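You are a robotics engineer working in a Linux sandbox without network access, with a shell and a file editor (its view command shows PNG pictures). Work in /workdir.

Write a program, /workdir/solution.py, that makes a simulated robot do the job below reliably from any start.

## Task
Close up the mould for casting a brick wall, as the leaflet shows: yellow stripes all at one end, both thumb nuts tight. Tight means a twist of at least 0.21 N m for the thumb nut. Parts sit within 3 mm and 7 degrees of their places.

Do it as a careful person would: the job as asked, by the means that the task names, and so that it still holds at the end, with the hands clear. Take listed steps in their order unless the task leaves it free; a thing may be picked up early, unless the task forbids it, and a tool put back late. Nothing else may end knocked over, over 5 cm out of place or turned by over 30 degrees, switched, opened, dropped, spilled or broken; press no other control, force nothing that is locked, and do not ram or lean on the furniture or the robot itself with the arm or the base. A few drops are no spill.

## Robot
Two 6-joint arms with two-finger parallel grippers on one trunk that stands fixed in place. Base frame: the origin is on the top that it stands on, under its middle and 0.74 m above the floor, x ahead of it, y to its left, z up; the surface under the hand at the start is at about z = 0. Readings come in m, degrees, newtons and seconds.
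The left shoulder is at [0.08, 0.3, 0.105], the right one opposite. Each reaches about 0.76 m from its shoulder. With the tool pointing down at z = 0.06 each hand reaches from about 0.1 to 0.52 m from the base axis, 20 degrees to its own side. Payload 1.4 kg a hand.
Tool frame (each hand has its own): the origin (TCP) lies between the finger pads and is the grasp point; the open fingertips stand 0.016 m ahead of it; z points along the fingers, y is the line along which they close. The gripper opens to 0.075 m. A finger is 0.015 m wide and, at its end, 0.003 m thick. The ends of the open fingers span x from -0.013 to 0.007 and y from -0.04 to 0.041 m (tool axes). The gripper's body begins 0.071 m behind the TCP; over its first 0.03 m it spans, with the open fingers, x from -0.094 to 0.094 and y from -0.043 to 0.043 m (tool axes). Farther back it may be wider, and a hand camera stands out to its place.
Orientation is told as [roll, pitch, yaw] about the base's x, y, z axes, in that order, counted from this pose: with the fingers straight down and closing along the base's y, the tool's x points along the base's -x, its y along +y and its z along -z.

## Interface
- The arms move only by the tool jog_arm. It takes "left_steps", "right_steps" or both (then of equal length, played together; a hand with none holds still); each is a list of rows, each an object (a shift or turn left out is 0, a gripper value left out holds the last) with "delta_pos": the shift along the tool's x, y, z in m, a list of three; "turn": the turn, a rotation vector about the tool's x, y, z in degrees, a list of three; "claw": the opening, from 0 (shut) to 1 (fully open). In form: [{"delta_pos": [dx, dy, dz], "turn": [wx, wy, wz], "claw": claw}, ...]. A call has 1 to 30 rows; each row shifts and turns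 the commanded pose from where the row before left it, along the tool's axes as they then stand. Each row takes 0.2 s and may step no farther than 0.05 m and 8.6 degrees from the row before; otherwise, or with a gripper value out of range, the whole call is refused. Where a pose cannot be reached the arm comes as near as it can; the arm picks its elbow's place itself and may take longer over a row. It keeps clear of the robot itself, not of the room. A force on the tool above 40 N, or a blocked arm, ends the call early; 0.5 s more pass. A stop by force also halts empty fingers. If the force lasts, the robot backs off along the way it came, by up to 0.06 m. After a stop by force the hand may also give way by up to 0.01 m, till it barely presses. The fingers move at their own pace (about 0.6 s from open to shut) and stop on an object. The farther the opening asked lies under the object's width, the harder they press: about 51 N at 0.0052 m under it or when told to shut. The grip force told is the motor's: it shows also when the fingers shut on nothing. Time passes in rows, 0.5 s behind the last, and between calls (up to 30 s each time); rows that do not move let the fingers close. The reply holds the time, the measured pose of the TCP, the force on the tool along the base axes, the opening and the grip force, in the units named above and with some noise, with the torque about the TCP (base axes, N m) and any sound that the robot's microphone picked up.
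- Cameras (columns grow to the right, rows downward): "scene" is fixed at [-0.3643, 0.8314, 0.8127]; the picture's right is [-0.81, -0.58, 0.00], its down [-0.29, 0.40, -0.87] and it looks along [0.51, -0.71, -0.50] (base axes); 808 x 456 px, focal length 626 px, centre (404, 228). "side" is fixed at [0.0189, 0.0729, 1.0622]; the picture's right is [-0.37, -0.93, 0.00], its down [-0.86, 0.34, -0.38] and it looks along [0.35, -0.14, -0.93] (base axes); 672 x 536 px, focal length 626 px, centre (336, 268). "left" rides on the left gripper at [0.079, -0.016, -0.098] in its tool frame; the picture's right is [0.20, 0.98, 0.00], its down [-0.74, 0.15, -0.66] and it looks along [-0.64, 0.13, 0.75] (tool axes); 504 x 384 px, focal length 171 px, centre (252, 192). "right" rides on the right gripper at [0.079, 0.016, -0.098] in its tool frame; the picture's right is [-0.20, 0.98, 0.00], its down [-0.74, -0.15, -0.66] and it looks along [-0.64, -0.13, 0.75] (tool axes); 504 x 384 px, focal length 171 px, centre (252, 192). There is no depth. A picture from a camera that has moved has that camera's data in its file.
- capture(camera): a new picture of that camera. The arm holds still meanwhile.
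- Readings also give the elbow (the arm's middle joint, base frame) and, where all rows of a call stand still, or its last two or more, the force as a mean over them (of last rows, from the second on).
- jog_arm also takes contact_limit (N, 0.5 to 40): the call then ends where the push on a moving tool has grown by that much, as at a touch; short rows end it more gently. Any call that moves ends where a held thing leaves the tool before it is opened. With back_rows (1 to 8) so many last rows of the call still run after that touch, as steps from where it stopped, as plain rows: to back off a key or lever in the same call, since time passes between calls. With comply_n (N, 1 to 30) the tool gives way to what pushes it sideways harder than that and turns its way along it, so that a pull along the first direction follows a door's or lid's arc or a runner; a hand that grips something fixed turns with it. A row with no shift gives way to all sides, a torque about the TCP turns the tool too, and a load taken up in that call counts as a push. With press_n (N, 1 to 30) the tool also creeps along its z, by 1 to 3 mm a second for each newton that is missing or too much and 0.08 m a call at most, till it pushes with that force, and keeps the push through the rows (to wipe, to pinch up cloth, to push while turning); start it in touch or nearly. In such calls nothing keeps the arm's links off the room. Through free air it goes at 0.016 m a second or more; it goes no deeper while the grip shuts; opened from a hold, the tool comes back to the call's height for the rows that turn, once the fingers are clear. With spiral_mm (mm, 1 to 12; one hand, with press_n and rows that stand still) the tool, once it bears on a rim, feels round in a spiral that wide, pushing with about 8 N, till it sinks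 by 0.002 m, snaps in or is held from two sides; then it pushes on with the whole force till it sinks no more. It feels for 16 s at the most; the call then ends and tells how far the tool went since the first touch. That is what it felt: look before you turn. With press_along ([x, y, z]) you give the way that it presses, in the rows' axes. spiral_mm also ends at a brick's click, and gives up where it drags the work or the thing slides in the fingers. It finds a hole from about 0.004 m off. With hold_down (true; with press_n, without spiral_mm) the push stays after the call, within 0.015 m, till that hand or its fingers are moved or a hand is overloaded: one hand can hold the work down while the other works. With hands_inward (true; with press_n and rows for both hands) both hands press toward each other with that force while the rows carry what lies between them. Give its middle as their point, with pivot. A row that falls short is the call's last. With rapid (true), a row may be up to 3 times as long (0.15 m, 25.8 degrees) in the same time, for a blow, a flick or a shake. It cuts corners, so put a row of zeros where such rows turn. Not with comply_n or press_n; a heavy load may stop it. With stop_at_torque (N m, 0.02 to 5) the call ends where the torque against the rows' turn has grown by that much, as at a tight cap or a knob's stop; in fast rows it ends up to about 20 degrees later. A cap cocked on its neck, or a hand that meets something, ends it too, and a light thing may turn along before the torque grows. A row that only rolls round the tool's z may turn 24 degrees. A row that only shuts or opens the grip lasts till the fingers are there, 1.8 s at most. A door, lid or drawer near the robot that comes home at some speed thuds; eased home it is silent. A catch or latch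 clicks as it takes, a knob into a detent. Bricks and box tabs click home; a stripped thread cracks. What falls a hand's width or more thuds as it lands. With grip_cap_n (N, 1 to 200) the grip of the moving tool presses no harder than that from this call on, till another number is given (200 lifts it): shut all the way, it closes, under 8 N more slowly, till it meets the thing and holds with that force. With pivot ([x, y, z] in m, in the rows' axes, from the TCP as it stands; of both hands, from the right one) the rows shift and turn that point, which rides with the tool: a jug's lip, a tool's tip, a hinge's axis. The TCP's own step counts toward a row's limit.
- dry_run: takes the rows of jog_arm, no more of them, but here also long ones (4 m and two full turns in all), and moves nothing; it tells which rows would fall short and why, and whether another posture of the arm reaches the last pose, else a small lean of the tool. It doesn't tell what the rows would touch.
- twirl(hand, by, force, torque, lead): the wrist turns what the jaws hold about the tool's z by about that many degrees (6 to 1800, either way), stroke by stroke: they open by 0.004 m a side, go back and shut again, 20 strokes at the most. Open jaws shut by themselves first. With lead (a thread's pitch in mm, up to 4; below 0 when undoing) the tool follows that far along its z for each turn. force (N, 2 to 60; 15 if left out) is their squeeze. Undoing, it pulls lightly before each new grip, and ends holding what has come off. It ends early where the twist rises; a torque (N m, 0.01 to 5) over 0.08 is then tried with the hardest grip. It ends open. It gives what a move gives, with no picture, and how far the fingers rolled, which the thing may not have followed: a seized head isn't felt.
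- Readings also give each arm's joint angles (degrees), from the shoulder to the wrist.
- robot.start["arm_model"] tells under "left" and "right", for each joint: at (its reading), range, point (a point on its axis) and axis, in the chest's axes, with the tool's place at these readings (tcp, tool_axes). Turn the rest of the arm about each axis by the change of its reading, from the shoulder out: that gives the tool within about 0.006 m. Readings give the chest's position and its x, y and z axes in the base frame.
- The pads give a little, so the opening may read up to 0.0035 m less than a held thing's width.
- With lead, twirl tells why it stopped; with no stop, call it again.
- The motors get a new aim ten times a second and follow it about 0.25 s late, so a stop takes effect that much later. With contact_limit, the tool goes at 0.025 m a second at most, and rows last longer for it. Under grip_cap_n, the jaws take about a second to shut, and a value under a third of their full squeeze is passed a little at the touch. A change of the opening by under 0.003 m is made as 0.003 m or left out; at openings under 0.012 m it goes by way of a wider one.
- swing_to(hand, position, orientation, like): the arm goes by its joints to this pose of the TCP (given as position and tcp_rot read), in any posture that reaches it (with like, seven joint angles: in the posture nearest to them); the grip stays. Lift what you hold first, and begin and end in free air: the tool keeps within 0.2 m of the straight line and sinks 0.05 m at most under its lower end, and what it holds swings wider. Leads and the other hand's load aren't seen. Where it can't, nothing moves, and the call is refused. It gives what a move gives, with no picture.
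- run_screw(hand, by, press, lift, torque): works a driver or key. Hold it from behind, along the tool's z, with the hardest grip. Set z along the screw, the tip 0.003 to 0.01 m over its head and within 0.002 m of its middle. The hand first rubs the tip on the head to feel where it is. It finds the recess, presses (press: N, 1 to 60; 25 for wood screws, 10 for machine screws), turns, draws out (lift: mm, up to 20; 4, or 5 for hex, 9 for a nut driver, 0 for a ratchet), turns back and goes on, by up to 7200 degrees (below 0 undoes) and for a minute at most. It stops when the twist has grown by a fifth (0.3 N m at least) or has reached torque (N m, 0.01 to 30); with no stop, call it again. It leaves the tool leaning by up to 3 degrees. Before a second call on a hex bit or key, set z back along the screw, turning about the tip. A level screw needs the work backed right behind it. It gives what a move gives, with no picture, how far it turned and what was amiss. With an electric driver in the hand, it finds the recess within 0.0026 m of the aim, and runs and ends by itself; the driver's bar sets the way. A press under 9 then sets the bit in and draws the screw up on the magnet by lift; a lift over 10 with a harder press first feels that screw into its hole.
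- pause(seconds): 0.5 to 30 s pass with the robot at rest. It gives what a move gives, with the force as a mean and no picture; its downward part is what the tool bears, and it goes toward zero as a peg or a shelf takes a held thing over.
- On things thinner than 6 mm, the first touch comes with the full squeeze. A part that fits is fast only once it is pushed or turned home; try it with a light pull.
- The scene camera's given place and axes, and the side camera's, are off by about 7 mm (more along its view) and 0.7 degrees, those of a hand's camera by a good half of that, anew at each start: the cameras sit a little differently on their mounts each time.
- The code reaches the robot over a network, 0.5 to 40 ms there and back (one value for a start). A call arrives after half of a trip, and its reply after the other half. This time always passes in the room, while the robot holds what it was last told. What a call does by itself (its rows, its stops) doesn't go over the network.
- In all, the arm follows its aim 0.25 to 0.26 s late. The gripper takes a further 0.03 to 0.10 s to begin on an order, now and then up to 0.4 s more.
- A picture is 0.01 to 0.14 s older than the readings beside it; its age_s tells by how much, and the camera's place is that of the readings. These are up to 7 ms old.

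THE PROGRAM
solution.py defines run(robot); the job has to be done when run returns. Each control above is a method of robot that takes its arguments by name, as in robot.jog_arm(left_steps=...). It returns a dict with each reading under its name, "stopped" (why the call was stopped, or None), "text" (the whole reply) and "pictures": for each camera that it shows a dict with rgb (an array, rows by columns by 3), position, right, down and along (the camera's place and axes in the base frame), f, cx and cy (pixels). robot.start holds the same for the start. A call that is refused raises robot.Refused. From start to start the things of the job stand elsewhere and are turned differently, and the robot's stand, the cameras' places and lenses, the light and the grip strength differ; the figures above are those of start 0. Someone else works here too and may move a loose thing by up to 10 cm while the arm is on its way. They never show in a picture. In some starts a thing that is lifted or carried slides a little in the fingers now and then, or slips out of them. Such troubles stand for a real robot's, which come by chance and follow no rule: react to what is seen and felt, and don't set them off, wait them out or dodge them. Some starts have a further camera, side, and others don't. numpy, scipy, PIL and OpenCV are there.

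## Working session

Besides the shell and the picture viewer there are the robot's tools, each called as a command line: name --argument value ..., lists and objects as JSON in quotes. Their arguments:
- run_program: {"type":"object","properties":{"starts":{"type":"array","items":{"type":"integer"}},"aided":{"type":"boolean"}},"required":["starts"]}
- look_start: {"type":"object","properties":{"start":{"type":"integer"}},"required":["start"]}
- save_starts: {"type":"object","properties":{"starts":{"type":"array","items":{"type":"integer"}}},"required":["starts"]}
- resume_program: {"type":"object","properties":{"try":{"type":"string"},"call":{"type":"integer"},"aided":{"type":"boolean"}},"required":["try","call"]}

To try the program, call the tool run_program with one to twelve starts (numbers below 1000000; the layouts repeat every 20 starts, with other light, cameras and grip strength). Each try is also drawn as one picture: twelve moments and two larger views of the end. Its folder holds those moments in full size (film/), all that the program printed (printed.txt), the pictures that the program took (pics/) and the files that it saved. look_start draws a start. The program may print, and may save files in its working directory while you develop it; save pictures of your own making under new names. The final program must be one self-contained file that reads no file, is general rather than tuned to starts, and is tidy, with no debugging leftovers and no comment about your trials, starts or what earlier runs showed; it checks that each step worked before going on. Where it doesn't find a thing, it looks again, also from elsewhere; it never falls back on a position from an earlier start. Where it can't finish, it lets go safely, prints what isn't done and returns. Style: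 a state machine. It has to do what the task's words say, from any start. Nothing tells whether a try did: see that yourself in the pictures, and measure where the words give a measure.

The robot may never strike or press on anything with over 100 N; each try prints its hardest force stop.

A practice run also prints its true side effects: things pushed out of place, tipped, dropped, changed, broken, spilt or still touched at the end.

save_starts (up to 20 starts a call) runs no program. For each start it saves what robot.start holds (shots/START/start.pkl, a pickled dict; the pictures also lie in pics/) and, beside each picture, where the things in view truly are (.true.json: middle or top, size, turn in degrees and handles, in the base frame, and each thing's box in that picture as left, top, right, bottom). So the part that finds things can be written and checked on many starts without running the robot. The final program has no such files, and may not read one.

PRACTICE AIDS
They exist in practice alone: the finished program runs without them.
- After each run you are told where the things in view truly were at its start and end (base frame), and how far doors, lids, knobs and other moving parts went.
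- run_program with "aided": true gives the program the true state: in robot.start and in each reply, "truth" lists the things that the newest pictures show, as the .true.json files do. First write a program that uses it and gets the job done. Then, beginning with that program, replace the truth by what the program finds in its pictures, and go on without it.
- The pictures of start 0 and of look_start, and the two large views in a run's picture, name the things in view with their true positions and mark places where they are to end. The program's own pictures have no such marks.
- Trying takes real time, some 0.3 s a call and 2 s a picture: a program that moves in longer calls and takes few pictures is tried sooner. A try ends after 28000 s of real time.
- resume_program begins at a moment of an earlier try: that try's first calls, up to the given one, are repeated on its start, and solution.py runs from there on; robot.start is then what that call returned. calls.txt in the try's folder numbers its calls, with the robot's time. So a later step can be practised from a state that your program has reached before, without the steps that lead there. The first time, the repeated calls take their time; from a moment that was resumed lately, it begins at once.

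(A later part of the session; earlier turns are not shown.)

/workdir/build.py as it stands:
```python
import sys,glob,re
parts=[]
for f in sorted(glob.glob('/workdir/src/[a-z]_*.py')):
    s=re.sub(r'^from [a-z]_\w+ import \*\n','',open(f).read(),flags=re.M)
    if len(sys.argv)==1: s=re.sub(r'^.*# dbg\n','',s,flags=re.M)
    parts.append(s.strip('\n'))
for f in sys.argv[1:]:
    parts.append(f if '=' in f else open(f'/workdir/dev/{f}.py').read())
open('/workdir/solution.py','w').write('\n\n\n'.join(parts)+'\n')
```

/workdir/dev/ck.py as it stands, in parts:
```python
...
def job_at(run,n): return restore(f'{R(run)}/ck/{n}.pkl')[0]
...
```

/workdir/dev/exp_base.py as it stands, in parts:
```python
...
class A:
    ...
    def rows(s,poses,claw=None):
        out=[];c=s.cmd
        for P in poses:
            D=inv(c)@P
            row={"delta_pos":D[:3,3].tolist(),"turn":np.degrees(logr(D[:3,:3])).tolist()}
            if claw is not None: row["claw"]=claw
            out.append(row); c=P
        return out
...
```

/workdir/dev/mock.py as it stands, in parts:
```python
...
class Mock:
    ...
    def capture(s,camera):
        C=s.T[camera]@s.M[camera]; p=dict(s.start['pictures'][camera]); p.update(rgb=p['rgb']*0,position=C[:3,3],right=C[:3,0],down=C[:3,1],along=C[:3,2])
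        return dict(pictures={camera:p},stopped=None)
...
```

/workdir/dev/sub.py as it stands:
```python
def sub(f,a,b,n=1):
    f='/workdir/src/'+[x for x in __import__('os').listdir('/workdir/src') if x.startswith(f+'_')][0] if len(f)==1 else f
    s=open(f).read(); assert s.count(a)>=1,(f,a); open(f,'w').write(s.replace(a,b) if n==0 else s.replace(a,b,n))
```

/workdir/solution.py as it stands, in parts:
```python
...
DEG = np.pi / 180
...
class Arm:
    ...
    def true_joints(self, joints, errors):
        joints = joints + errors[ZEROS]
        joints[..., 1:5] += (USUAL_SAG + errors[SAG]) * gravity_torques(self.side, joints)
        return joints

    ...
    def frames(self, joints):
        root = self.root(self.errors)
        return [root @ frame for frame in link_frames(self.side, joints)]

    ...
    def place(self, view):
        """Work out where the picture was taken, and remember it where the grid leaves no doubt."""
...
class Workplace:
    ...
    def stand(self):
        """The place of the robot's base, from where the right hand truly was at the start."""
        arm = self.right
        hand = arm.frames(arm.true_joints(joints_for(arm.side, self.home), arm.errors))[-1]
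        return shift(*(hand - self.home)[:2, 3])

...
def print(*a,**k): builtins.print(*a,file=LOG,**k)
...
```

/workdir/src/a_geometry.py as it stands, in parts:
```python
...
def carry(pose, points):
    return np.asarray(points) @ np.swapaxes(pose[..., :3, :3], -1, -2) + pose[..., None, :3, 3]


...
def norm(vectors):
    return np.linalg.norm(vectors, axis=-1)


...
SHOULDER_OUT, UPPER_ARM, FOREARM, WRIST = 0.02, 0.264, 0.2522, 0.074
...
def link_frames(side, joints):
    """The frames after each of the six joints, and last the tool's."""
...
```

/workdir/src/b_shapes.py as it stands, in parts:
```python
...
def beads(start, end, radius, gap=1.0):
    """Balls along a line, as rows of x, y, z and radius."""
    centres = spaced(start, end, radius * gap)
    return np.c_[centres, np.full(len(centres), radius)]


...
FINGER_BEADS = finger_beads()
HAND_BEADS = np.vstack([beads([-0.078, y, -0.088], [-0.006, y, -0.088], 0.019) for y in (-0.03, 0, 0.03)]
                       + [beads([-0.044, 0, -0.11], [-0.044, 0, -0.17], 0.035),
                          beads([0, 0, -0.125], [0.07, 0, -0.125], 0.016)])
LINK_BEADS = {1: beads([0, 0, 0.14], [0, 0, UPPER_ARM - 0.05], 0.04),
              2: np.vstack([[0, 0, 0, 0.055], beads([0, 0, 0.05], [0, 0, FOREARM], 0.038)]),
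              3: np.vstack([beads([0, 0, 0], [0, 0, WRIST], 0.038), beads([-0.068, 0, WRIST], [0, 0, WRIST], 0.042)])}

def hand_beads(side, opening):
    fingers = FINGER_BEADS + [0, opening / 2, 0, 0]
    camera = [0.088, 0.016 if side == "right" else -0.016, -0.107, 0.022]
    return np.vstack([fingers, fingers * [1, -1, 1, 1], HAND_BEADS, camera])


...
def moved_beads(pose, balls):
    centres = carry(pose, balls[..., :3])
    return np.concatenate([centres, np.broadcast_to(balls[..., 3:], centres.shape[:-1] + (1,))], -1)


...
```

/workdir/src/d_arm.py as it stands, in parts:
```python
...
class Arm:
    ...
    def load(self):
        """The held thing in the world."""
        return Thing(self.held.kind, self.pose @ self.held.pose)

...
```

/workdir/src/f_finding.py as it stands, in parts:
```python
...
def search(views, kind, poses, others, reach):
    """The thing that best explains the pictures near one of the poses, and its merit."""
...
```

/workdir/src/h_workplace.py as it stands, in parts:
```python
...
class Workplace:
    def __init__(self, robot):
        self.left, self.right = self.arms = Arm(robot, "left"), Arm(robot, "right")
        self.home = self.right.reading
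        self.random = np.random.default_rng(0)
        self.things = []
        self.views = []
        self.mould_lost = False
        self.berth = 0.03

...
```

resume_program --try "036_start207" --call 232 --aided true

```text
start 207: the program ran to its end; ended at 493 s after 102 calls; force stops 0; side effects: none; picture: runs/038_start207/film.png
truly, at the start (base frame, m): mould clamp base middle [0.221, -0.185, 0.04], turned 92.0 degrees; lower mould half middle [0.128, 0.08, 0.009], turned 94.0 degrees; window core middle [0.286, 0.003, 0.013], turned 47.0 degrees; door core middle [0.269, 0.132, 0.013], turned -145.0 degrees; window core middle [0.1, -0.153, 0.013], turned -130.0 degrees; round vent core middle [0.146, -0.12, 0.013], turned 55.0 degrees; upper mould half middle [0.346, 0.154, 0.008], turned 80.0 degrees; plywood clamp plate middle [0.38, -0.125, 0.015], turned -90.0 degrees; pressure collar middle [0.442, -0.279, 0.005], turned -114.0 degrees; pressure collar middle [0.319, -0.371, 0.005], turned 148.0 degrees; pouring cup middle [0.3, -0.05, 0.018], turned -20.0 degrees; air riser middle [0.499, -0.388, 0.019], turned 96.0 degrees; air riser middle [0.323, -0.246, 0.019], turned -94.0 degrees; thumb nut middle [0.214, -0.341, 0.008], turned 66.0 degrees; thumb nut middle [0.283, -0.42, 0.008], turned 77.0 degrees; slate roof middle [0.38, 0.335, 0.026], turned -90.0 degrees
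truly, at the end (base frame, m): mould clamp base middle [0.221, -0.185, 0.04], turned 92.0 degrees; lower mould half middle [0.128, 0.08, 0.009], turned 94.0 degrees; window core middle [0.286, 0.003, 0.013], turned 47.0 degrees; door core middle [0.269, 0.132, 0.013], turned -145.0 degrees; window core middle [0.1, -0.153, 0.013], turned -130.0 degrees; round vent core middle [0.146, -0.12, 0.013], turned 55.0 degrees; upper mould half middle [0.346, 0.154, 0.008], turned 80.0 degrees; plywood clamp plate middle [0.38, -0.125, 0.015], turned -90.0 degrees; pressure collar middle [0.442, -0.279, 0.005], turned -114.0 degrees; pressure collar middle [0.319, -0.371, 0.005], turned 148.0 degrees; pouring cup middle [0.3, -0.05, 0.018], turned -20.0 degrees; air riser middle [0.499, -0.388, 0.019], turned 96.0 degrees; air riser middle [0.323, -0.246, 0.019], turned -94.0 degrees; thumb nut middle [0.214, -0.341, 0.008], turned 66.0 degrees; thumb nut middle [0.283, -0.42, 0.008], turned 77.0 degrees; grooved timber post middle [0.26, 0.325, 0.041], turned -90.0 degrees
           ~~~~~~~~~~~~^^
Refused: row 1 steps farther than a row can; nothing moved
```

```bash
cd /workdir; grep -v '\[stop\]' runs/038_start207/log.txt | cut -c1-220 | tail -30
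```

```text
   [text] 267 hardest press of base, trunk or arm so far: 140 N
   [text] 267 stops so far: 1
TOUCH 45 90 78 elbow to model wall 79.8 [ 45.2 -36.2 127.1  59.9  90.1   0.4] ['the right forearm leant on something, up to 142 N']
end 45 108 0.09899999999999999
TOUCH 65 70 69 elbow to model wall 67.9 [ 66.0 -31.7 101.8  70.1  90.6   0.7] ['the right forearm leant on something, up to 34 N']
TOUCH 65 90 66 elbow to model wall 67.1 [ 64.5 -32.3 122.3  60.4  89.3  -0.8] ['the right forearm leant on something, up to 27 N']
end 65 108 0.07799999999999997
   [text] 333 the right upper arm leant on something, up to 12 N
TOUCH 88 70 54 elbow to model wall 52.4 [ 88.0 -33.1 103.0  70.2  89.9  -0.4] ['the right upper arm leant on something, up to 12 N']
Traceback (most recent call last):
  File "solution.py", line 2610, in run
    if START: START(job)
              ~~~~~^^^^^
  File "solution.py", line 2658, in START
    arm.play([tool_pose('right',arm.told_joints(J(.105)))]*3)
    ~~~~~~~~^^^^^^^^^^^^^^^^^^^^^^^^^^^^^^^^^^^^^^^^^^^^^^^^^
  File "solution.py", line 851, in play
    self.reply = self.robot.jog_arm(**{self.side + "_steps": rows}, **options)
                 ~~~~~~~~~~~~~~~~~~^^^^^^^^^^^^^^^^^^^^^^^^^^^^^^^^^^^^^^^^^^^
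  File "solution.py", line 2527, in call
    prev=s.__dict__.get('last'); r=f(**k); s.n+=1
                                   ~^^^^^
Refused: row 1 steps farther than a row can; nothing moved

END 333 calls 493.0 s; real 60 MB 91 cpu 2
```

```bash
cd /workdir; cp dev/final_035.py solution.py; grep -E 'TOUCH|skip|^end|leant' runs/038_start207/log.txt | cut -c1-200; export OMP_NUM_THREADS=1; cat > /tmp/t.py <<'E'
exec(open('/workdir/dev/ck.py').read())
j=job_at('036_start207',232); a=j.place.right; print(a.shoulder,j.place.stand[:3,3])
J=np.array([46.9,-36.2,141.3,64.1,66.5,110.2])*DEG; T=a.true_joints(J,a.errors); print(T/DEG,(a.frames(T)[2][1,3]+.665)*1000)
E
python3 /tmp/t.py
```

```text
   [text] 241 the right forearm leant on something, up to 12 N
TOUCH 30 70 87 elbow to model wall 88.2 [ 29.2 -49.6 119.9  69.4  89.5  -0.7] ['the right forearm leant on something, up to 12 N']
end 30 90 0.09899999999999999
skip 30 108
TOUCH 45 70 84 elbow to model wall 82.7 [ 45.2 -35.1 104.9  70.3  90.3   0.1] ['the right forearm leant on something, up to 10 N']
TOUCH 45 90 78 elbow to model wall 79.8 [ 45.2 -36.2 127.1  59.9  90.1   0.4] ['the right forearm leant on something, up to 142 N']
end 45 108 0.09899999999999999
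TOUCH 65 70 69 elbow to model wall 67.9 [ 66.0 -31.7 101.8  70.1  90.6   0.7] ['the right forearm leant on something, up to 34 N']
TOUCH 65 90 66 elbow to model wall 67.1 [ 64.5 -32.3 122.3  60.4  89.3  -0.8] ['the right forearm leant on something, up to 27 N']
end 65 108 0.07799999999999997
   [text] 333 the right upper arm leant on something, up to 12 N
TOUCH 88 70 54 elbow to model wall 52.4 [ 88.0 -33.1 103.0  70.2  89.9  -0.4] ['the right upper arm leant on something, up to 12 N']
[-0.14 -0.49  0.11] [-0.18 -0.18  0.00]
[ 46.74 -36.03 141.56  61.26  65.48 111.48] 77.75850181210842
```

```bash
cd /workdir; export OMP_NUM_THREADS=1; cat > /tmp/t.py <<'E'
exec(open('/workdir/dev/ck.py').read())
JR,w,out=pickle.load(open('/workdir/runs/034_start179/guard.pkl','rb'))
LINK_BEADS[2]=np.vstack([beads([0,-.043,0],[0,.043,0],.052),beads([0,0,.05],[0,0,FOREARM],.038)])
def balls(side,J,w):
    fr=link_frames(side,J); return np.concatenate([moved_beads(fr[-1],hand_beads(side,w))]+[moved_beads(fr[k],b) for k,b in LINK_BEADS.items()],-2)
nf=len(FINGER_BEADS); names=np.array(['fing']*(2*nf)+['hand']*len(HAND_BEADS)+['cam']+['upper']*3+['elbow']*3+['fore']*7+['wrist']*6)
br=balls('right',JR,w); fr=link_frames('right',JR); rows=[]
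for j,c,t in out:
    bl=balls('left',j,.03); d=norm(bl[:,None,:3]-br[:,:3])-bl[:,None,3]-br[:,3]; i,k=np.unravel_index(d.argmin(),d.shape)
    m=re.search(r'short by ([\d.]+)',t)
    rows.append((names[i],names[k],round(d.min()*1000),'other arm' in t,m and float(m[1]),'body' in t, np.round(carry(inverse(fr[2]),bl[i:i+1,:3])[0]*1000)))
for key in sorted({r[:2] for r in rows}):
    b=sorted((r[2],round(r[4]*1000)) for r in rows if r[:2]==key and r[3])
    print(*key,'| blocked (gap,short)',b[-9:],'| free',sorted(r[2] for r in rows if r[:2]==key and r[4] is None)[:8])
j=np.array([-95.33,33.3,40.38,74.21,66.92,-29.26])*DEG; bl=balls('left',j,.015); d=norm(bl[:,None,:3]-br[:,:3])-bl[:,None,3]-br[:,3]; i,k=np.unravel_index(d.argmin(),d.shape); print('stuck',d.min(),names[i],names[k])
for r in rows:
    if r[3] and r[2]>12: print(r)
E
python3 /tmp/t.py
```

```text
cam cam | blocked (gap,short) [] | free [43]
cam elbow | blocked (gap,short) [(1, 20), (5, 52)] | free [-7, 7, 12, 25, 32, 53]
cam fing | blocked (gap,short) [] | free [2, 23, 45]
cam fore | blocked (gap,short) [] | free [48]
cam hand | blocked (gap,short) [] | free [13]
cam upper | blocked (gap,short) [] | free []
cam wrist | blocked (gap,short) [] | free [51]
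fing cam | blocked (gap,short) [] | free [31, 33, 44, 62, 64]
fing elbow | blocked (gap,short) [(-12, 42), (-10, 67), (-6, 47), (-2, 12), (7, 4), (7, 99), (10, 40), (29, 70), (44, 43)] | free [-28, -27, -27, -19, -18, -15, -14, -11]
fing fing | blocked (gap,short) [] | free [13, 21, 36, 42, 59, 60, 61, 65]
fing fore | blocked (gap,short) [(3, 37), (3, 47), (9, 65), (11, 14), (12, 8), (44, 50)] | free [2, 6, 8, 9, 10, 15, 22, 23]
fing hand | blocked (gap,short) [] | free [1, 1, 1, 5, 9, 14, 14, 14]
fing upper | blocked (gap,short) [] | free [7, 43, 46, 68]
fing wrist | blocked (gap,short) [] | free [5, 6, 9, 13, 15, 25, 27, 28]
fore elbow | blocked (gap,short) [] | free [35, 47]
hand elbow | blocked (gap,short) [(35, 98)] | free [4, 11, 25, 39, 44]
hand fing | blocked (gap,short) [] | free [54]
hand hand | blocked (gap,short) [] | free [2]
hand upper | blocked (gap,short) [] | free []
hand wrist | blocked (gap,short) [] | free [6]
wrist cam | blocked (gap,short) [] | free [8, 17, 22, 29, 35, 42, 43, 43]
wrist elbow | blocked (gap,short) [(-27, 4), (-17, 16), (-10, 6), (-3, 17), (-2, 8), (24, 146)] | free [-36, -23, -22, -22, -22, -21, -19, -18]
wrist fing | blocked (gap,short) [] | free [7, 12, 13, 16, 22, 25, 28, 29]
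wrist fore | blocked (gap,short) [] | free [10, 21, 24, 25, 37, 43, 60, 63]
wrist hand | blocked (gap,short) [] | free [1, 3, 3, 8, 9, 10, 11, 15]
wrist upper | blocked (gap,short) [(1, 119), (2, 28), (6, 106), (13, 55), (27, 104), (29, 156)] | free [2, 3, 10, 14, 19, 24, 25, 27]
wrist wrist | blocked (gap,short) [] | free [2, 9, 18, 24, 45, 54]
stuck -0.002397068110708049 hand elbow
(np.str_('fing'), np.str_('fore'), 44, True, 0.05, False, array([-81.00,  27.00,  87.00]))
(np.str_('wrist'), np.str_('upper'), 13, True, 0.055, False, array([ 85.00,  48.00, -74.00]))
(np.str_('wrist'), np.str_('upper'), 27, True, 0.104, False, array([159.00,  38.00, -84.00]))
(np.str_('wrist'), np.str_('elbow'), 24, True, 0.146, False, array([  60.00,   39.00, -101.00]))
(np.str_('hand'), np.str_('elbow'), 35, True, 0.098, False, array([-97.00,  82.00, -19.00]))
(np.str_('wrist'), np.str_('upper'), 29, True, 0.156, False, array([110.00,  33.00, -95.00]))
(np.str_('fing'), np.str_('elbow'), 29, True, 0.07, False, array([-79.00,  68.00,   4.00]))
(np.str_('fing'), np.str_('elbow'), 44, True, 0.043, False, array([-84.00,  66.00,  46.00]))
```

```bash
cd /workdir; cat > /tmp/e.py <<'E'
exec(open('/workdir/dev/sub.py').read())
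sub('b','''              2: np.vstack([[0, 0, 0, 0.055], beads([0, 0, 0.05], [0, 0, FOREARM], 0.038)]),
''','''              2: np.vstack([beads([0, -0.043, 0], [0, 0.043, 0], 0.059), beads([-0.055, 0, 0.02], [0, 0, FOREARM], 0.038)]),
'''.replace("0.059), beads([-0.055","0.059),\n                            beads([-0.055"))
sub('h','self.berth = 0.03','self.berth = 0.02')
E
python3 /tmp/e.py; export OMP_NUM_THREADS=1; python3 dev/seq.py 035_start209 | cut -c1-150 | tail -32
```

```text
561 607_right 763s  1.1 1.3 6.5 4.1 0.9 1.4 3.1 [  76.  -27.  134.   69.   88. -113.] [ 138. -128.   87.]
570 616_right 784s  1.1 1.3 8.5 4.5 0.9 1.4 3.1 [  77.  -27.  134.   70.   88. -113.] [ 137. -129.   86.]
578 624_right 791s  1.1 1.3 1.2 1.0 1.3 0.9 [  76.  -27.  134.   69.   89. -113.] [ 140. -128.   86.]
591 638_right 805s  1.1 1.3 0.9 0.9 0.9 1.0 0.9 1.3 1.9 1.6 2.3 [  47.   11.   93.   74.   89. -112.] [326. -69. 127.]
594 641_right 807s  2.0 [  47.   12.  100.   65.   89. -112.] [326. -67.  88.]
602 649_right 814s  1.1 1.3 1.1 0.9 1.3 0.9 [  47.   12.  101.   65.   89. -112.] [326. -66.  87.]
613 660_right 826s  1.2 1.4 0.9 0.9 0.9 1.3 2.0 1.6 2.2 [  76.  -26.  124.   80.   89. -112.] [ 138. -131.  128.]
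616 663_right 828s  2.1 [  76.  -27.  134.   70.   89. -114.] [ 139. -130.   86.]
630 678_right 850s  1.1 1.3 0.9 0.9 1.0 0.9 0.9 1.3 1.9 2.1 7.2 3.0 [-26. -15. 132.  75.  84.  22.] [ 174. -316.   79.]
634 682_right 854s  2.7 1.3 [-26. -14. 141.  64.  83.  23.] [ 166. -311.   36.]
638 686_right 860s  2.1 3.0 [ 38.  -7. 120.  71.  75.  67.] [ 172. -108.  106.]
641 689_right 861s  1.6 [ 38.  -7. 121.  69.  75.  67.] [ 173. -107.   97.]
644 692_right 862s  1.2 [ 38.  -6. 121.  68.  75.  67.] [ 174. -106.   97.]
652 700_right 871s  1.7 1.3 1.2 0.9 1.1 1.9 [ 36.  -7. 115.  75.  75.  66.] [ 179. -110.  125.]
656 704_right 876s  2.2 3.6 [-21.  27.  81.  74.  95. -46.] [ 371. -470.   82.]
660 709_right 880s  2.8 1.3 [-22.  29.  90.  64.  95. -47.] [ 367. -474.   37.]
664 713_right 886s  2.1 3.3 [ 33. -17. 125.  70.  81.  83.] [ 187. -135.  107.]
667 716_right 888s  1.5 [ 34. -17. 127.  68.  81.  84.] [ 184. -133.   97.]
670 719_right 889s  1.2 [ 34. -17. 127.  68.  81.  84.] [ 184. -133.   97.]
677 726_right 900s  1.7 6.0 0.9 1.1 1.9 [ 30. -17. 121.  75.  79.  81.] [ 189. -139.  126.]
681 730_right 907s  2.3 3.8 [-18.  47.  50.  80.  90. -31.] [ 471. -454.   71.]
685 734_right 911s  2.7 1.4 [-18.  48.  58.  71.  90. -28.] [ 472. -454.   26.]
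689 738_right 918s  2.1 4.8 [ 30. -35. 157.  -9.  61. -12.] [283. -90. 113.]
692 741_right 919s  1.5 [ 29. -33. 159. -12.  60. -12.] [284. -91. 105.]
700 750_right 931s  1.9 1.3 4.8 0.9 1.3 2.0 [ 21. -47. 167. -16.  51. -11.] [ 269. -117.  120.]
704 754_right 939s  2.1 5.4 [ 11. -26. 143.  31.  73.  88.] [ 302. -160.   97.]
707 757_right 942s  2.7 [ 25.   1. 125.   7.  69.  96.] [396. -30. 133.]
711 761_right 950s  1.7 6.3 [ 50.  -1. 121.  17.  89. -84.] [360.  -9. 119.]
714 764_right 952s  2.3 [ 51. -14. 125.  36.  70. -53.] [238. -38. 112.]
717 767_right 962s  10.4 [ 47. -14. 117.  55.  76. -35.] [232. -93. 131.]
720 770_right 966s  4.1 [ 47. -19. 122.  52. 100.  71.] [239. -91. 130.]
723 773_right 969s  2.7 [ 17.  -3. 112.  59.  83.  95.] [ 338. -150.  120.]
```

```bash
cd /workdir; sed -n 690,712p runs/035_start209/calls.txt | tr '\n' ';'; cat > solution.py <<'E'
def run(robot):
    print("\n".join(l for l in robot.start["text"].split("\n") if not l.startswith(("left", "chest")))[:900])
    for c in ("scene","right"):
        robot.capture(camera=c)
E
```

```text
690 917.6 s capture;691 919.1 s jog_arm;692 919.1 s capture;693 919.1 s capture;694 921.0 s jog_arm;695 922.3 s jog_arm;696 927.1 s jog_arm;697 928.0 s jog_arm;698 929.3 s jog_arm;699 931.3 s jog_arm;700 931.3 s capture;701 931.3 s capture;702 933.4 s jog_arm;703 938.8 s jog_arm;704 938.8 s capture;705 938.8 s capture;706 941.5 s jog_arm;707 941.5 s capture;708 941.5 s capture;709 943.2 s jog_arm;710 949.5 s jog_arm;711 949.5 s capture;712 949.5 s capture;
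```

resume_program --try "035_start209" --call 696

```text
start 209: the program ran to its end; ended at 927 s after 2 calls; force stops 1, the hardest at 53 N; side effects: wm funnel is still touched; picture: runs/039_start209/film.png
truly, at the start (base frame, m): mould clamp base middle [0.24, -0.11, 0.04], turned -159.0 degrees; lower mould half middle [0.173, 0.079, 0.009], turned -13.0 degrees; window core middle [0.452, -0.032, 0.013], turned -114.0 degrees; door core middle [0.349, 0.064, 0.013], turned 42.0 degrees; window core middle [0.299, 0.018, 0.013], turned -160.0 degrees; round vent core middle [0.331, -0.25, 0.013], turned -125.0 degrees; upper mould half middle [0.425, 0.084, 0.008], turned -96.0 degrees; plywood clamp plate middle [0.431, -0.175, 0.015], turned -90.0 degrees; pressure collar middle [0.205, -0.254, 0.005], turned -126.0 degrees; pressure collar middle [0.479, -0.318, 0.005], turned 72.0 degrees; pouring cup middle [0.462, -0.452, 0.011], turned 105.0 degrees; air riser middle [0.168, -0.306, 0.019], turned -134.0 degrees; air riser middle [0.368, -0.468, 0.019], turned 70.0 degrees; thumb nut middle [0.504, -0.415, 0.008], turned 124.0 degrees; thumb nut middle [0.363, -0.4, 0.008], turned 103.0 degrees; slate roof middle [0.431, 0.285, 0.026], turned -90.0 degrees
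truly, at the end (base frame, m): mould clamp base middle [0.239, -0.112, 0.04], turned -161.0 degrees; lower mould half middle [0.239, -0.113, 0.018], turned -161.0 degrees; door core middle [0.245, -0.107, 0.026], turned 19.0 degrees; round vent core middle [0.2, -0.132, 0.027], turned -35.0 degrees; upper mould half middle [0.239, -0.112, 0.035], turned -161.0 degrees; plywood clamp plate middle [0.239, -0.112, 0.048], turned -161.0 degrees; pressure collar middle [0.33, -0.081, 0.058], turned -115.0 degrees; pressure collar middle [0.149, -0.144, 0.058], turned 128.0 degrees; pouring cup middle [0.294, -0.091, 0.062], turned 167.0 degrees; air riser middle [0.178, -0.118, 0.063], turned -115.0 degrees; air riser middle [0.187, -0.144, 0.063], turned -8.0 degrees; thumb nut middle [0.148, -0.144, 0.07], turned 161.0 degrees; thumb nut middle [0.329, -0.081, 0.07], turned 59.0 degrees; grooved timber post middle [0.261, 0.323, 0.041], turned -90.0 degrees; grooved timber post middle [0.261, 0.275, 0.041], turned -90.0 degrees; grooved timber post middle [0.311, 0.323, 0.041], turned -90.0 degrees
time_s: 927.1
right_position: [0.2813, -0.0945, 0.0899]
right_tcp_rot: [-13.0, -79.2, 73.7]
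right_force: [0.3, -0.9, 2.4]
right_mean force: [-0.57, -1.03, 3.96]
right_wrist_torque: [-0.23, 0.16, 0.03]
right_grip_width: 0.0263
right_gripper_force: 52.7
right_joint angles: [26.6, -30.0, 0.0, 171.4, -38.8, 56.8, -9.4]
right_elbow: [-0.04, -0.3498, 0.334]
right joints allow a turn about the tool's z of: [130.0, -30.0]
the right tool went since the first touch: [0.0001, -0.0034, -0.0094]
stops so far: 1, the hardest at 53 N
stopped in row 3 (right hand): the force on the tool passed its limit at 53 N (the readings are from after the stop); the commanded pose is now the measured one
```

```bash
cd /workdir && python3 build.py && wc -l solution.py && awk 'length>120' solution.py | wc -l && python3 -c "import solution; print('ok')" && diff dev/final_035.py solution.py; cp solution.py dev/final_040.py
```

```text
2476 solution.py
0
ok
378c378,379
<               2: np.vstack([[0, 0, 0, 0.055], beads([0, 0, 0.05], [0, 0, FOREARM], 0.038)]),
---
>               2: np.vstack([beads([0, -0.043, 0], [0, 0.043, 0], 0.059),
>                             beads([-0.055, 0, 0.02], [0, 0, FOREARM], 0.038)]),
1537c1538
<         self.berth = 0.03
---
>         self.berth = 0.02
```

run_program --starts '[227,231,236,240,241,249,252,258]'

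```text
start 227: the program ran to its end; ended at 1007 s after 616 calls; force stops 0; side effects: none; picture: runs/040_start227/film.png
truly, at the start (base frame, m): mould clamp base middle [0.221, -0.185, 0.04], turned 92.0 degrees; lower mould half middle [0.128, 0.08, 0.009], turned 94.0 degrees; window core middle [0.286, 0.003, 0.013], turned 47.0 degrees; door core middle [0.269, 0.132, 0.013], turned -145.0 degrees; window core middle [0.1, -0.153, 0.013], turned -130.0 degrees; round vent core middle [0.146, -0.12, 0.013], turned 55.0 degrees; upper mould half middle [0.346, 0.154, 0.008], turned 80.0 degrees; plywood clamp plate middle [0.38, -0.125, 0.015], turned -90.0 degrees; pressure collar middle [0.442, -0.279, 0.005], turned -114.0 degrees; pressure collar middle [0.319, -0.371, 0.005], turned 148.0 degrees; pouring cup middle [0.3, -0.05, 0.018], turned -20.0 degrees; air riser middle [0.499, -0.388, 0.019], turned 96.0 degrees; air riser middle [0.323, -0.246, 0.019], turned -94.0 degrees; thumb nut middle [0.214, -0.341, 0.008], turned 66.0 degrees; thumb nut middle [0.283, -0.42, 0.008], turned 77.0 degrees; slate roof middle [0.38, 0.335, 0.026], turned -90.0 degrees
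truly, at the end (base frame, m): mould clamp base middle [0.221, -0.186, 0.04], turned 92.0 degrees; lower mould half middle [0.221, -0.186, 0.018], turned 92.0 degrees; window core middle [0.216, -0.166, 0.026], turned 2.0 degrees; door core middle [0.224, -0.194, 0.026], turned -88.0 degrees; window core middle [0.218, -0.222, 0.026], turned -178.0 degrees; round vent core middle [0.213, -0.143, 0.026], turned -24.0 degrees; upper mould half middle [0.221, -0.185, 0.035], turned 92.0 degrees; plywood clamp plate middle [0.22, -0.185, 0.048], turned 92.0 degrees; pressure collar middle [0.217, -0.09, 0.058], turned -116.0 degrees; pressure collar middle [0.225, -0.281, 0.058], turned 137.0 degrees; pouring cup middle [0.223, -0.243, 0.061], turned 10.0 degrees; air riser middle [0.204, -0.126, 0.062], turned 140.0 degrees; air riser middle [0.232, -0.124, 0.062], turned -75.0 degrees; thumb nut middle [0.225, -0.282, 0.07], turned 138.0 degrees; thumb nut middle [0.218, -0.09, 0.07], turned -89.0 degrees; grooved timber post middle [0.26, 0.325, 0.041], turned -90.0 degrees
The mould is closed up and both thumb nuts are tight.

start 231: the program ran to its end; ended at 1048 s after 769 calls; force stops 0; side effects: none; picture: runs/040_start231/film.png
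truly, at the start (base frame, m): mould clamp base middle [0.219, -0.069, 0.04], turned 178.0 degrees; lower mould half middle [0.279, 0.124, 0.009], turned -90.0 degrees; window core middle [0.452, 0.016, 0.013], turned -30.0 degrees; door core middle [0.314, 0.014, 0.013], turned -146.0 degrees; window core middle [0.495, -0.108, 0.013], turned 20.0 degrees; round vent core middle [0.221, 0.011, 0.013], turned 22.0 degrees; upper mould half middle [0.427, 0.159, 0.008], turned 166.0 degrees; plywood clamp plate middle [0.43, -0.125, 0.015], turned -90.0 degrees; pressure collar middle [0.228, -0.147, 0.005], turned 163.0 degrees; pressure collar middle [0.277, -0.308, 0.005], turned 74.0 degrees; pouring cup middle [0.344, -0.208, 0.018], turned -115.0 degrees; air riser middle [0.48, -0.298, 0.019], turned -86.0 degrees; air riser middle [0.296, -0.403, 0.019], turned -104.0 degrees; thumb nut middle [0.243, -0.21, 0.008], turned 126.0 degrees; thumb nut middle [0.177, -0.344, 0.008], turned 154.0 degrees; slate roof middle [0.43, 0.335, 0.026], turned -90.0 degrees
truly, at the end (base frame, m): mould clamp base middle [0.218, -0.067, 0.04], turned 178.0 degrees; lower mould half middle [0.218, -0.067, 0.018], turned 178.0 degrees; window core middle [0.198, -0.07, 0.026], turned 178.0 degrees; door core middle [0.226, -0.064, 0.026], turned 178.0 degrees; window core middle [0.254, -0.073, 0.026], turned 88.0 degrees; round vent core middle [0.175, -0.072, 0.026], turned 52.0 degrees; upper mould half middle [0.218, -0.067, 0.035], turned 178.0 degrees; plywood clamp plate middle [0.219, -0.067, 0.048], turned 178.0 degrees; pressure collar middle [0.123, -0.063, 0.058], turned -63.0 degrees; pressure collar middle [0.313, -0.071, 0.058], turned 121.0 degrees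; pouring cup middle [0.277, -0.069, 0.061], turned -147.0 degrees; air riser middle [0.158, -0.079, 0.062], turned -2.0 degrees; air riser middle [0.16, -0.051, 0.062], turned -90.0 degrees; thumb nut middle [0.122, -0.063, 0.07], turned 117.0 degrees; thumb nut middle [0.314, -0.071, 0.07], turned 129.0 degrees; grooved timber post middle [0.26, 0.325, 0.041], turned -90.0 degrees
Trouble: the lower mould half slipped out of the right hand.
Trouble: the window core is not where it was.
The mould is closed up and both thumb nuts are tight.

start 236: the program ran to its end; ended at 1046 s after 602 calls; force stops 0; side effects: none; picture: runs/040_start236/film.png
truly, at the start (base frame, m): mould clamp base middle [0.201, -0.109, 0.04], turned -85.0 degrees; lower mould half middle [0.134, 0.113, 0.009], turned 157.0 degrees; window core middle [0.24, 0.178, 0.013], turned 150.0 degrees; door core middle [0.409, -0.065, 0.013], turned 162.0 degrees; window core middle [0.279, 0.075, 0.013], turned -118.0 degrees; round vent core middle [0.424, 0.143, 0.013], turned 44.0 degrees; upper mould half middle [0.355, 0.105, 0.008], turned -90.0 degrees; plywood clamp plate middle [0.33, -0.125, 0.015], turned -90.0 degrees; pressure collar middle [-0.005, -0.184, 0.005], turned -127.0 degrees; pressure collar middle [0.23, -0.406, 0.005], turned -104.0 degrees; pouring cup middle [0.095, -0.073, 0.018], turned 45.0 degrees; air riser middle [-0.031, -0.28, 0.019], turned 13.0 degrees; air riser middle [0.368, -0.286, 0.019], turned -180.0 degrees; thumb nut middle [0.204, -0.296, 0.008], turned 168.0 degrees; thumb nut middle [0.374, -0.415, 0.008], turned -51.0 degrees; slate roof middle [0.33, 0.335, 0.026], turned -90.0 degrees
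truly, at the end (base frame, m): mould clamp base middle [0.2, -0.109, 0.04], turned -85.0 degrees; lower mould half middle [0.2, -0.109, 0.018], turned -85.0 degrees; window core middle [0.205, -0.129, 0.026], turned -176.0 degrees; door core middle [0.196, -0.101, 0.026], turned 94.0 degrees; window core middle [0.201, -0.073, 0.026], turned -86.0 degrees; round vent core middle [0.209, -0.152, 0.026], turned -147.0 degrees; upper mould half middle [0.2, -0.108, 0.035], turned -86.0 degrees; plywood clamp plate middle [0.2, -0.108, 0.048], turned -85.0 degrees; pressure collar middle [0.192, -0.013, 0.058], turned 129.0 degrees; pressure collar middle [0.208, -0.204, 0.058], turned -87.0 degrees; pouring cup middle [0.195, -0.051, 0.061], turned 104.0 degrees; air riser middle [0.191, -0.169, 0.062], turned 56.0 degrees; air riser middle [0.218, -0.167, 0.062], turned -170.0 degrees; thumb nut middle [0.192, -0.013, 0.07], turned -172.0 degrees; thumb nut middle [0.208, -0.205, 0.07], turned -87.0 degrees; grooved timber post middle [0.21, 0.325, 0.041], turned -90.0 degrees
Trouble: the window core is not where it was.
The mould is closed up and both thumb nuts are tight.

start 240: the program ran to its end; ended at 1298 s after 756 calls; force stops 0; side effects: none; picture: runs/040_start240/film.png
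truly, at the start (base frame, m): mould clamp base middle [0.221, -0.166, 0.04], turned -172.0 degrees; lower mould half middle [0.247, 0.151, 0.009], turned -120.0 degrees; window core middle [0.396, 0.139, 0.013], turned -176.0 degrees; door core middle [0.264, -0.048, 0.013], turned -133.0 degrees; window core middle [0.365, 0.082, 0.013], turned -101.0 degrees; round vent core middle [0.547, 0.179, 0.013], turned 13.0 degrees; upper mould half middle [0.455, 0.105, 0.008], turned -90.0 degrees; plywood clamp plate middle [0.43, -0.122, 0.015], turned -89.0 degrees; pressure collar middle [0.263, -0.349, 0.005], turned -142.0 degrees; pressure collar middle [0.539, -0.392, 0.005], turned 144.0 degrees; pouring cup middle [0.152, -0.409, 0.018], turned -14.0 degrees; air riser middle [0.37, -0.181, 0.019], turned 123.0 degrees; air riser middle [0.391, -0.333, 0.019], turned 36.0 degrees; thumb nut middle [0.315, -0.379, 0.008], turned -31.0 degrees; thumb nut middle [0.318, -0.433, 0.008], turned -73.0 degrees; slate roof middle [0.43, 0.335, 0.026], turned -90.0 degrees
truly, at the end (base frame, m): mould clamp base middle [0.22, -0.164, 0.04], turned -174.0 degrees; lower mould half middle [0.22, -0.163, 0.018], turned -174.0 degrees; window core middle [0.2, -0.17, 0.026], turned 6.0 degrees; door core middle [0.227, -0.16, 0.026], turned -174.0 degrees; window core middle [0.256, -0.164, 0.026], turned -84.0 degrees; round vent core middle [0.177, -0.174, 0.026], turned -95.0 degrees; upper mould half middle [0.219, -0.164, 0.035], turned -174.0 degrees; plywood clamp plate middle [0.219, -0.164, 0.048], turned -174.0 degrees; pressure collar middle [0.315, -0.153, 0.058], turned -100.0 degrees; pressure collar middle [0.125, -0.174, 0.058], turned -21.0 degrees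; pouring cup middle [0.277, -0.158, 0.061], turned -95.0 degrees; air riser middle [0.158, -0.157, 0.062], turned 151.0 degrees; air riser middle [0.161, -0.184, 0.062], turned 139.0 degrees; thumb nut middle [0.315, -0.153, 0.07], turned -33.0 degrees; thumb nut middle [0.125, -0.175, 0.07], turned -33.0 degrees; grooved timber post middle [0.26, 0.373, 0.041], turned -90.0 degrees
Trouble: the vent core did not go in.
Trouble: the upper mould half slipped out of the right hand.
Trouble: the pouring cup slipped out of the right hand.
The mould is closed up and both thumb nuts are tight.

start 241: the program ran to its end; ended at 989 s after 673 calls; force stops 0; side effects: none; picture: runs/040_start241/film.png
truly, at the start (base frame, m): mould clamp base middle [0.308, -0.109, 0.04], turned -85.0 degrees; lower mould half middle [0.264, 0.063, 0.009], turned 177.0 degrees; window core middle [0.124, -0.094, 0.013], turned -8.0 degrees; door core middle [0.089, 0.099, 0.013], turned 150.0 degrees; window core middle [0.271, 0.216, 0.013], turned -81.0 degrees; round vent core middle [0.308, 0.144, 0.013], turned -50.0 degrees; upper mould half middle [0.457, 0.1, 0.008], turned -68.0 degrees; plywood clamp plate middle [0.43, -0.125, 0.015], turned -90.0 degrees; pressure collar middle [0.205, -0.066, 0.005], turned 132.0 degrees; pressure collar middle [0.138, -0.216, 0.005], turned 129.0 degrees; pouring cup middle [0.495, -0.036, 0.018], turned 127.0 degrees; air riser middle [0.475, -0.363, 0.019], turned 119.0 degrees; air riser middle [0.368, -0.338, 0.019], turned 135.0 degrees; thumb nut middle [0.31, -0.275, 0.008], turned 89.0 degrees; thumb nut middle [0.293, -0.417, 0.008], turned -100.0 degrees; slate roof middle [0.43, 0.335, 0.026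], turned -90.0 degrees
truly, at the end (base frame, m): mould clamp base middle [0.308, -0.109, 0.04], turned -85.0 degrees; lower mould half middle [0.308, -0.109, 0.018], turned -85.0 degrees; window core middle [0.309, -0.073, 0.026], turned -85.0 degrees; door core middle [0.305, -0.101, 0.026], turned -85.0 degrees; window core middle [0.314, -0.129, 0.026], turned -85.0 degrees; round vent core middle [0.318, -0.151, 0.026], turned -110.0 degrees; upper mould half middle [0.309, -0.11, 0.035], turned -85.0 degrees; plywood clamp plate middle [0.309, -0.108, 0.048], turned -85.0 degrees; pressure collar middle [0.317, -0.205, 0.058], turned 72.0 degrees; pressure collar middle [0.3, -0.014, 0.058], turned 78.0 degrees; pouring cup middle [0.304, -0.051, 0.061], turned 153.0 degrees; air riser middle [0.328, -0.167, 0.062], turned 128.0 degrees; air riser middle [0.301, -0.169, 0.062], turned 167.0 degrees; thumb nut middle [0.3, -0.013, 0.07], turned 174.0 degrees; thumb nut middle [0.317, -0.204, 0.07], turned 67.0 degrees; grooved timber post middle [0.26, 0.325, 0.041], turned -90.0 degrees
The mould is closed up and both thumb nuts are tight.

start 249: the program ran to its end; ended at 930 s after 582 calls; force stops 1, the hardest at 55 N; side effects: none; picture: runs/040_start249/film.png
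truly, at the start (base frame, m): mould clamp base middle [0.24, -0.11, 0.04], turned -159.0 degrees; lower mould half middle [0.173, 0.079, 0.009], turned -13.0 degrees; window core middle [0.452, -0.032, 0.013], turned -114.0 degrees; door core middle [0.349, 0.064, 0.013], turned 42.0 degrees; window core middle [0.299, 0.018, 0.013], turned -160.0 degrees; round vent core middle [0.331, -0.25, 0.013], turned -125.0 degrees; upper mould half middle [0.425, 0.084, 0.008], turned -96.0 degrees; plywood clamp plate middle [0.431, -0.175, 0.015], turned -90.0 degrees; pressure collar middle [0.205, -0.254, 0.005], turned -126.0 degrees; pressure collar middle [0.479, -0.318, 0.005], turned 72.0 degrees; pouring cup middle [0.462, -0.452, 0.011], turned 105.0 degrees; air riser middle [0.168, -0.306, 0.019], turned -134.0 degrees; air riser middle [0.368, -0.468, 0.019], turned 70.0 degrees; thumb nut middle [0.504, -0.415, 0.008], turned 124.0 degrees; thumb nut middle [0.363, -0.4, 0.008], turned 103.0 degrees; slate roof middle [0.431, 0.285, 0.026], turned -90.0 degrees
truly, at the end (base frame, m): mould clamp base middle [0.241, -0.112, 0.04], turned -161.0 degrees; lower mould half middle [0.241, -0.112, 0.018], turned -161.0 degrees; window core middle [0.223, -0.123, 0.026], turned -161.0 degrees; door core middle [0.248, -0.106, 0.026], turned -161.0 degrees; window core middle [0.276, -0.104, 0.026], turned -71.0 degrees; round vent core middle [0.202, -0.132, 0.026], turned -34.0 degrees; upper mould half middle [0.241, -0.112, 0.035], turned -161.0 degrees; plywood clamp plate middle [0.24, -0.112, 0.048], turned -161.0 degrees; pressure collar middle [0.331, -0.081, 0.058], turned -113.0 degrees; pressure collar middle [0.15, -0.144, 0.058], turned -178.0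 degrees; pouring cup middle [0.295, -0.093, 0.061], turned 166.0 degrees; air riser middle [0.179, -0.119, 0.062], turned -108.0 degrees; air riser middle [0.188, -0.145, 0.062], turned -5.0 degrees; thumb nut middle [0.15, -0.143, 0.07], turned 125.0 degrees; thumb nut middle [0.332, -0.08, 0.07], turned 92.0 degrees; grooved timber post middle [0.261, 0.323, 0.041], turned -90.0 degrees
The mould is closed up and both thumb nuts are tight.

start 252: the program ran to its end; ended at 1347 s after 770 calls; force stops 0; side effects: none; picture: runs/040_start252/film.png
truly, at the start (base frame, m): mould clamp base middle [0.163, -0.056, 0.04], turned -106.0 degrees; lower mould half middle [0.183, 0.202, 0.009], turned 161.0 degrees; window core middle [0.276, -0.021, 0.013], turned -107.0 degrees; door core middle [0.554, 0.146, 0.013], turned 156.0 degrees; window core middle [0.288, -0.116, 0.013], turned -18.0 degrees; round vent core middle [0.429, 0.068, 0.013], turned 1.0 degrees; upper mould half middle [0.395, 0.147, 0.008], turned -12.0 degrees; plywood clamp plate middle [0.43, -0.125, 0.015], turned -90.0 degrees; pressure collar middle [0.483, -0.359, 0.005], turned 160.0 degrees; pressure collar middle [0.362, -0.099, 0.005], turned -76.0 degrees; pouring cup middle [0.232, -0.314, 0.018], turned 72.0 degrees; air riser middle [0.187, -0.324, 0.019], turned 175.0 degrees; air riser middle [0.369, -0.166, 0.019], turned 116.0 degrees; thumb nut middle [0.328, -0.213, 0.008], turned 134.0 degrees; thumb nut middle [0.258, -0.223, 0.008], turned -53.0 degrees; slate roof middle [0.43, 0.335, 0.026], turned -90.0 degrees
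truly, at the end (base frame, m): mould clamp base middle [0.164, -0.057, 0.04], turned -106.0 degrees; lower mould half middle [0.163, -0.057, 0.018], turned -106.0 degrees; window core middle [0.162, -0.077, 0.026], turned -106.0 degrees; door core middle [0.163, -0.048, 0.026], turned 74.0 degrees; window core middle [0.177, -0.023, 0.027], turned -106.0 degrees; round vent core middle [0.158, -0.1, 0.026], turned -14.0 degrees; upper mould half middle [0.164, -0.057, 0.035], turned -106.0 degrees; plywood clamp plate middle [0.164, -0.058, 0.048], turned -106.0 degrees; pressure collar middle [0.138, -0.15, 0.058], turned -155.0 degrees; pressure collar middle [0.189, 0.035, 0.058], turned -10.0 degrees; pouring cup middle [0.18, -0.001, 0.061], turned 169.0 degrees; air riser middle [0.134, -0.112, 0.062], turned -30.0 degrees; air riser middle [0.161, -0.12, 0.062], turned -100.0 degrees; thumb nut middle [0.138, -0.149, 0.07], turned 57.0 degrees; thumb nut middle [0.19, 0.036, 0.07], turned -5.0 degrees; grooved timber post middle [0.26, 0.325, 0.041], turned -90.0 degrees
Trouble: the window core is not where it was.
Trouble: the clamp plate slipped out of the right hand.
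Trouble: the thumb nut is not tight yet.
The mould is closed up and both thumb nuts are tight.

start 258: the program ran to its end; ended at 1003 s after 923 calls; force stops 0; side effects: none; picture: runs/040_start258/film.png
truly, at the start (base frame, m): mould clamp base middle [0.29, -0.121, 0.04], turned -87.0 degrees; lower mould half middle [0.242, 0.088, 0.009], turned 30.0 degrees; window core middle [0.287, 0.183, 0.013], turned -1.0 degrees; door core middle [0.438, 0.211, 0.013], turned 8.0 degrees; window core middle [0.369, -0.089, 0.013], turned -49.0 degrees; round vent core middle [0.212, -0.205, 0.013], turned -161.0 degrees; upper mould half middle [0.428, 0.085, 0.008], turned -71.0 degrees; plywood clamp plate middle [0.43, -0.125, 0.015], turned -90.0 degrees; pressure collar middle [0.176, -0.32, 0.005], turned 59.0 degrees; pressure collar middle [0.495, -0.232, 0.005], turned 95.0 degrees; pouring cup middle [0.507, -0.401, 0.018], turned -163.0 degrees; air riser middle [0.138, -0.183, 0.019], turned -79.0 degrees; air riser middle [0.238, -0.395, 0.019], turned -122.0 degrees; thumb nut middle [0.333, -0.297, 0.008], turned -138.0 degrees; thumb nut middle [0.331, -0.394, 0.008], turned 34.0 degrees; slate roof middle [0.43, 0.335, 0.026], turned -90.0 degrees
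truly, at the end (base frame, m): mould clamp base middle [0.29, -0.121, 0.04], turned -87.0 degrees; lower mould half middle [0.291, -0.121, 0.018], turned -87.0 degrees; window core middle [0.296, -0.14, 0.026], turned 3.0 degrees; door core middle [0.287, -0.113, 0.026], turned -87.0 degrees; window core middle [0.293, -0.085, 0.026], turned -87.0 degrees; round vent core middle [0.299, -0.163, 0.026], turned 169.0 degrees; upper mould half middle [0.29, -0.12, 0.035], turned -86.0 degrees; plywood clamp plate middle [0.29, -0.121, 0.048], turned -87.0 degrees; pressure collar middle [0.285, -0.025, 0.058], turned -96.0 degrees; pressure collar middle [0.296, -0.216, 0.058], turned 21.0 degrees; pouring cup middle [0.287, -0.063, 0.061], turned -119.0 degrees; air riser middle [0.28, -0.182, 0.062], turned -4.0 degrees; air riser middle [0.307, -0.18, 0.062], turned -106.0 degrees; thumb nut middle [0.285, -0.025, 0.07], turned -94.0 degrees; thumb nut middle [0.296, -0.216, 0.07], turned -9.0 degrees; grooved timber post middle [0.26, 0.325, 0.041], turned -90.0 degrees
Trouble: the window core is not where it was.
The mould is closed up and both thumb nuts are tight.
```

```bash
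cd /workdir && cmp solution.py dev/final_040.py && ls runs | tail -10 && ls runs/040_start249 && grep -n -i -E "stop|force" runs/040_start249/calls.txt | head -20; head -5 runs/040_start249/calls.txt
```

```text
038_start207
039_start209
040_start227
040_start231
040_start236
040_start240
040_start241
040_start249
040_start252
040_start258
calls.txt
film
film.png
pics
printed.txt
solution.py
1 2.2 s jog_arm
2 3.7 s jog_arm
3 5.6 s jog_arm
4 7.1 s jog_arm
5 8.6 s jog_arm
```

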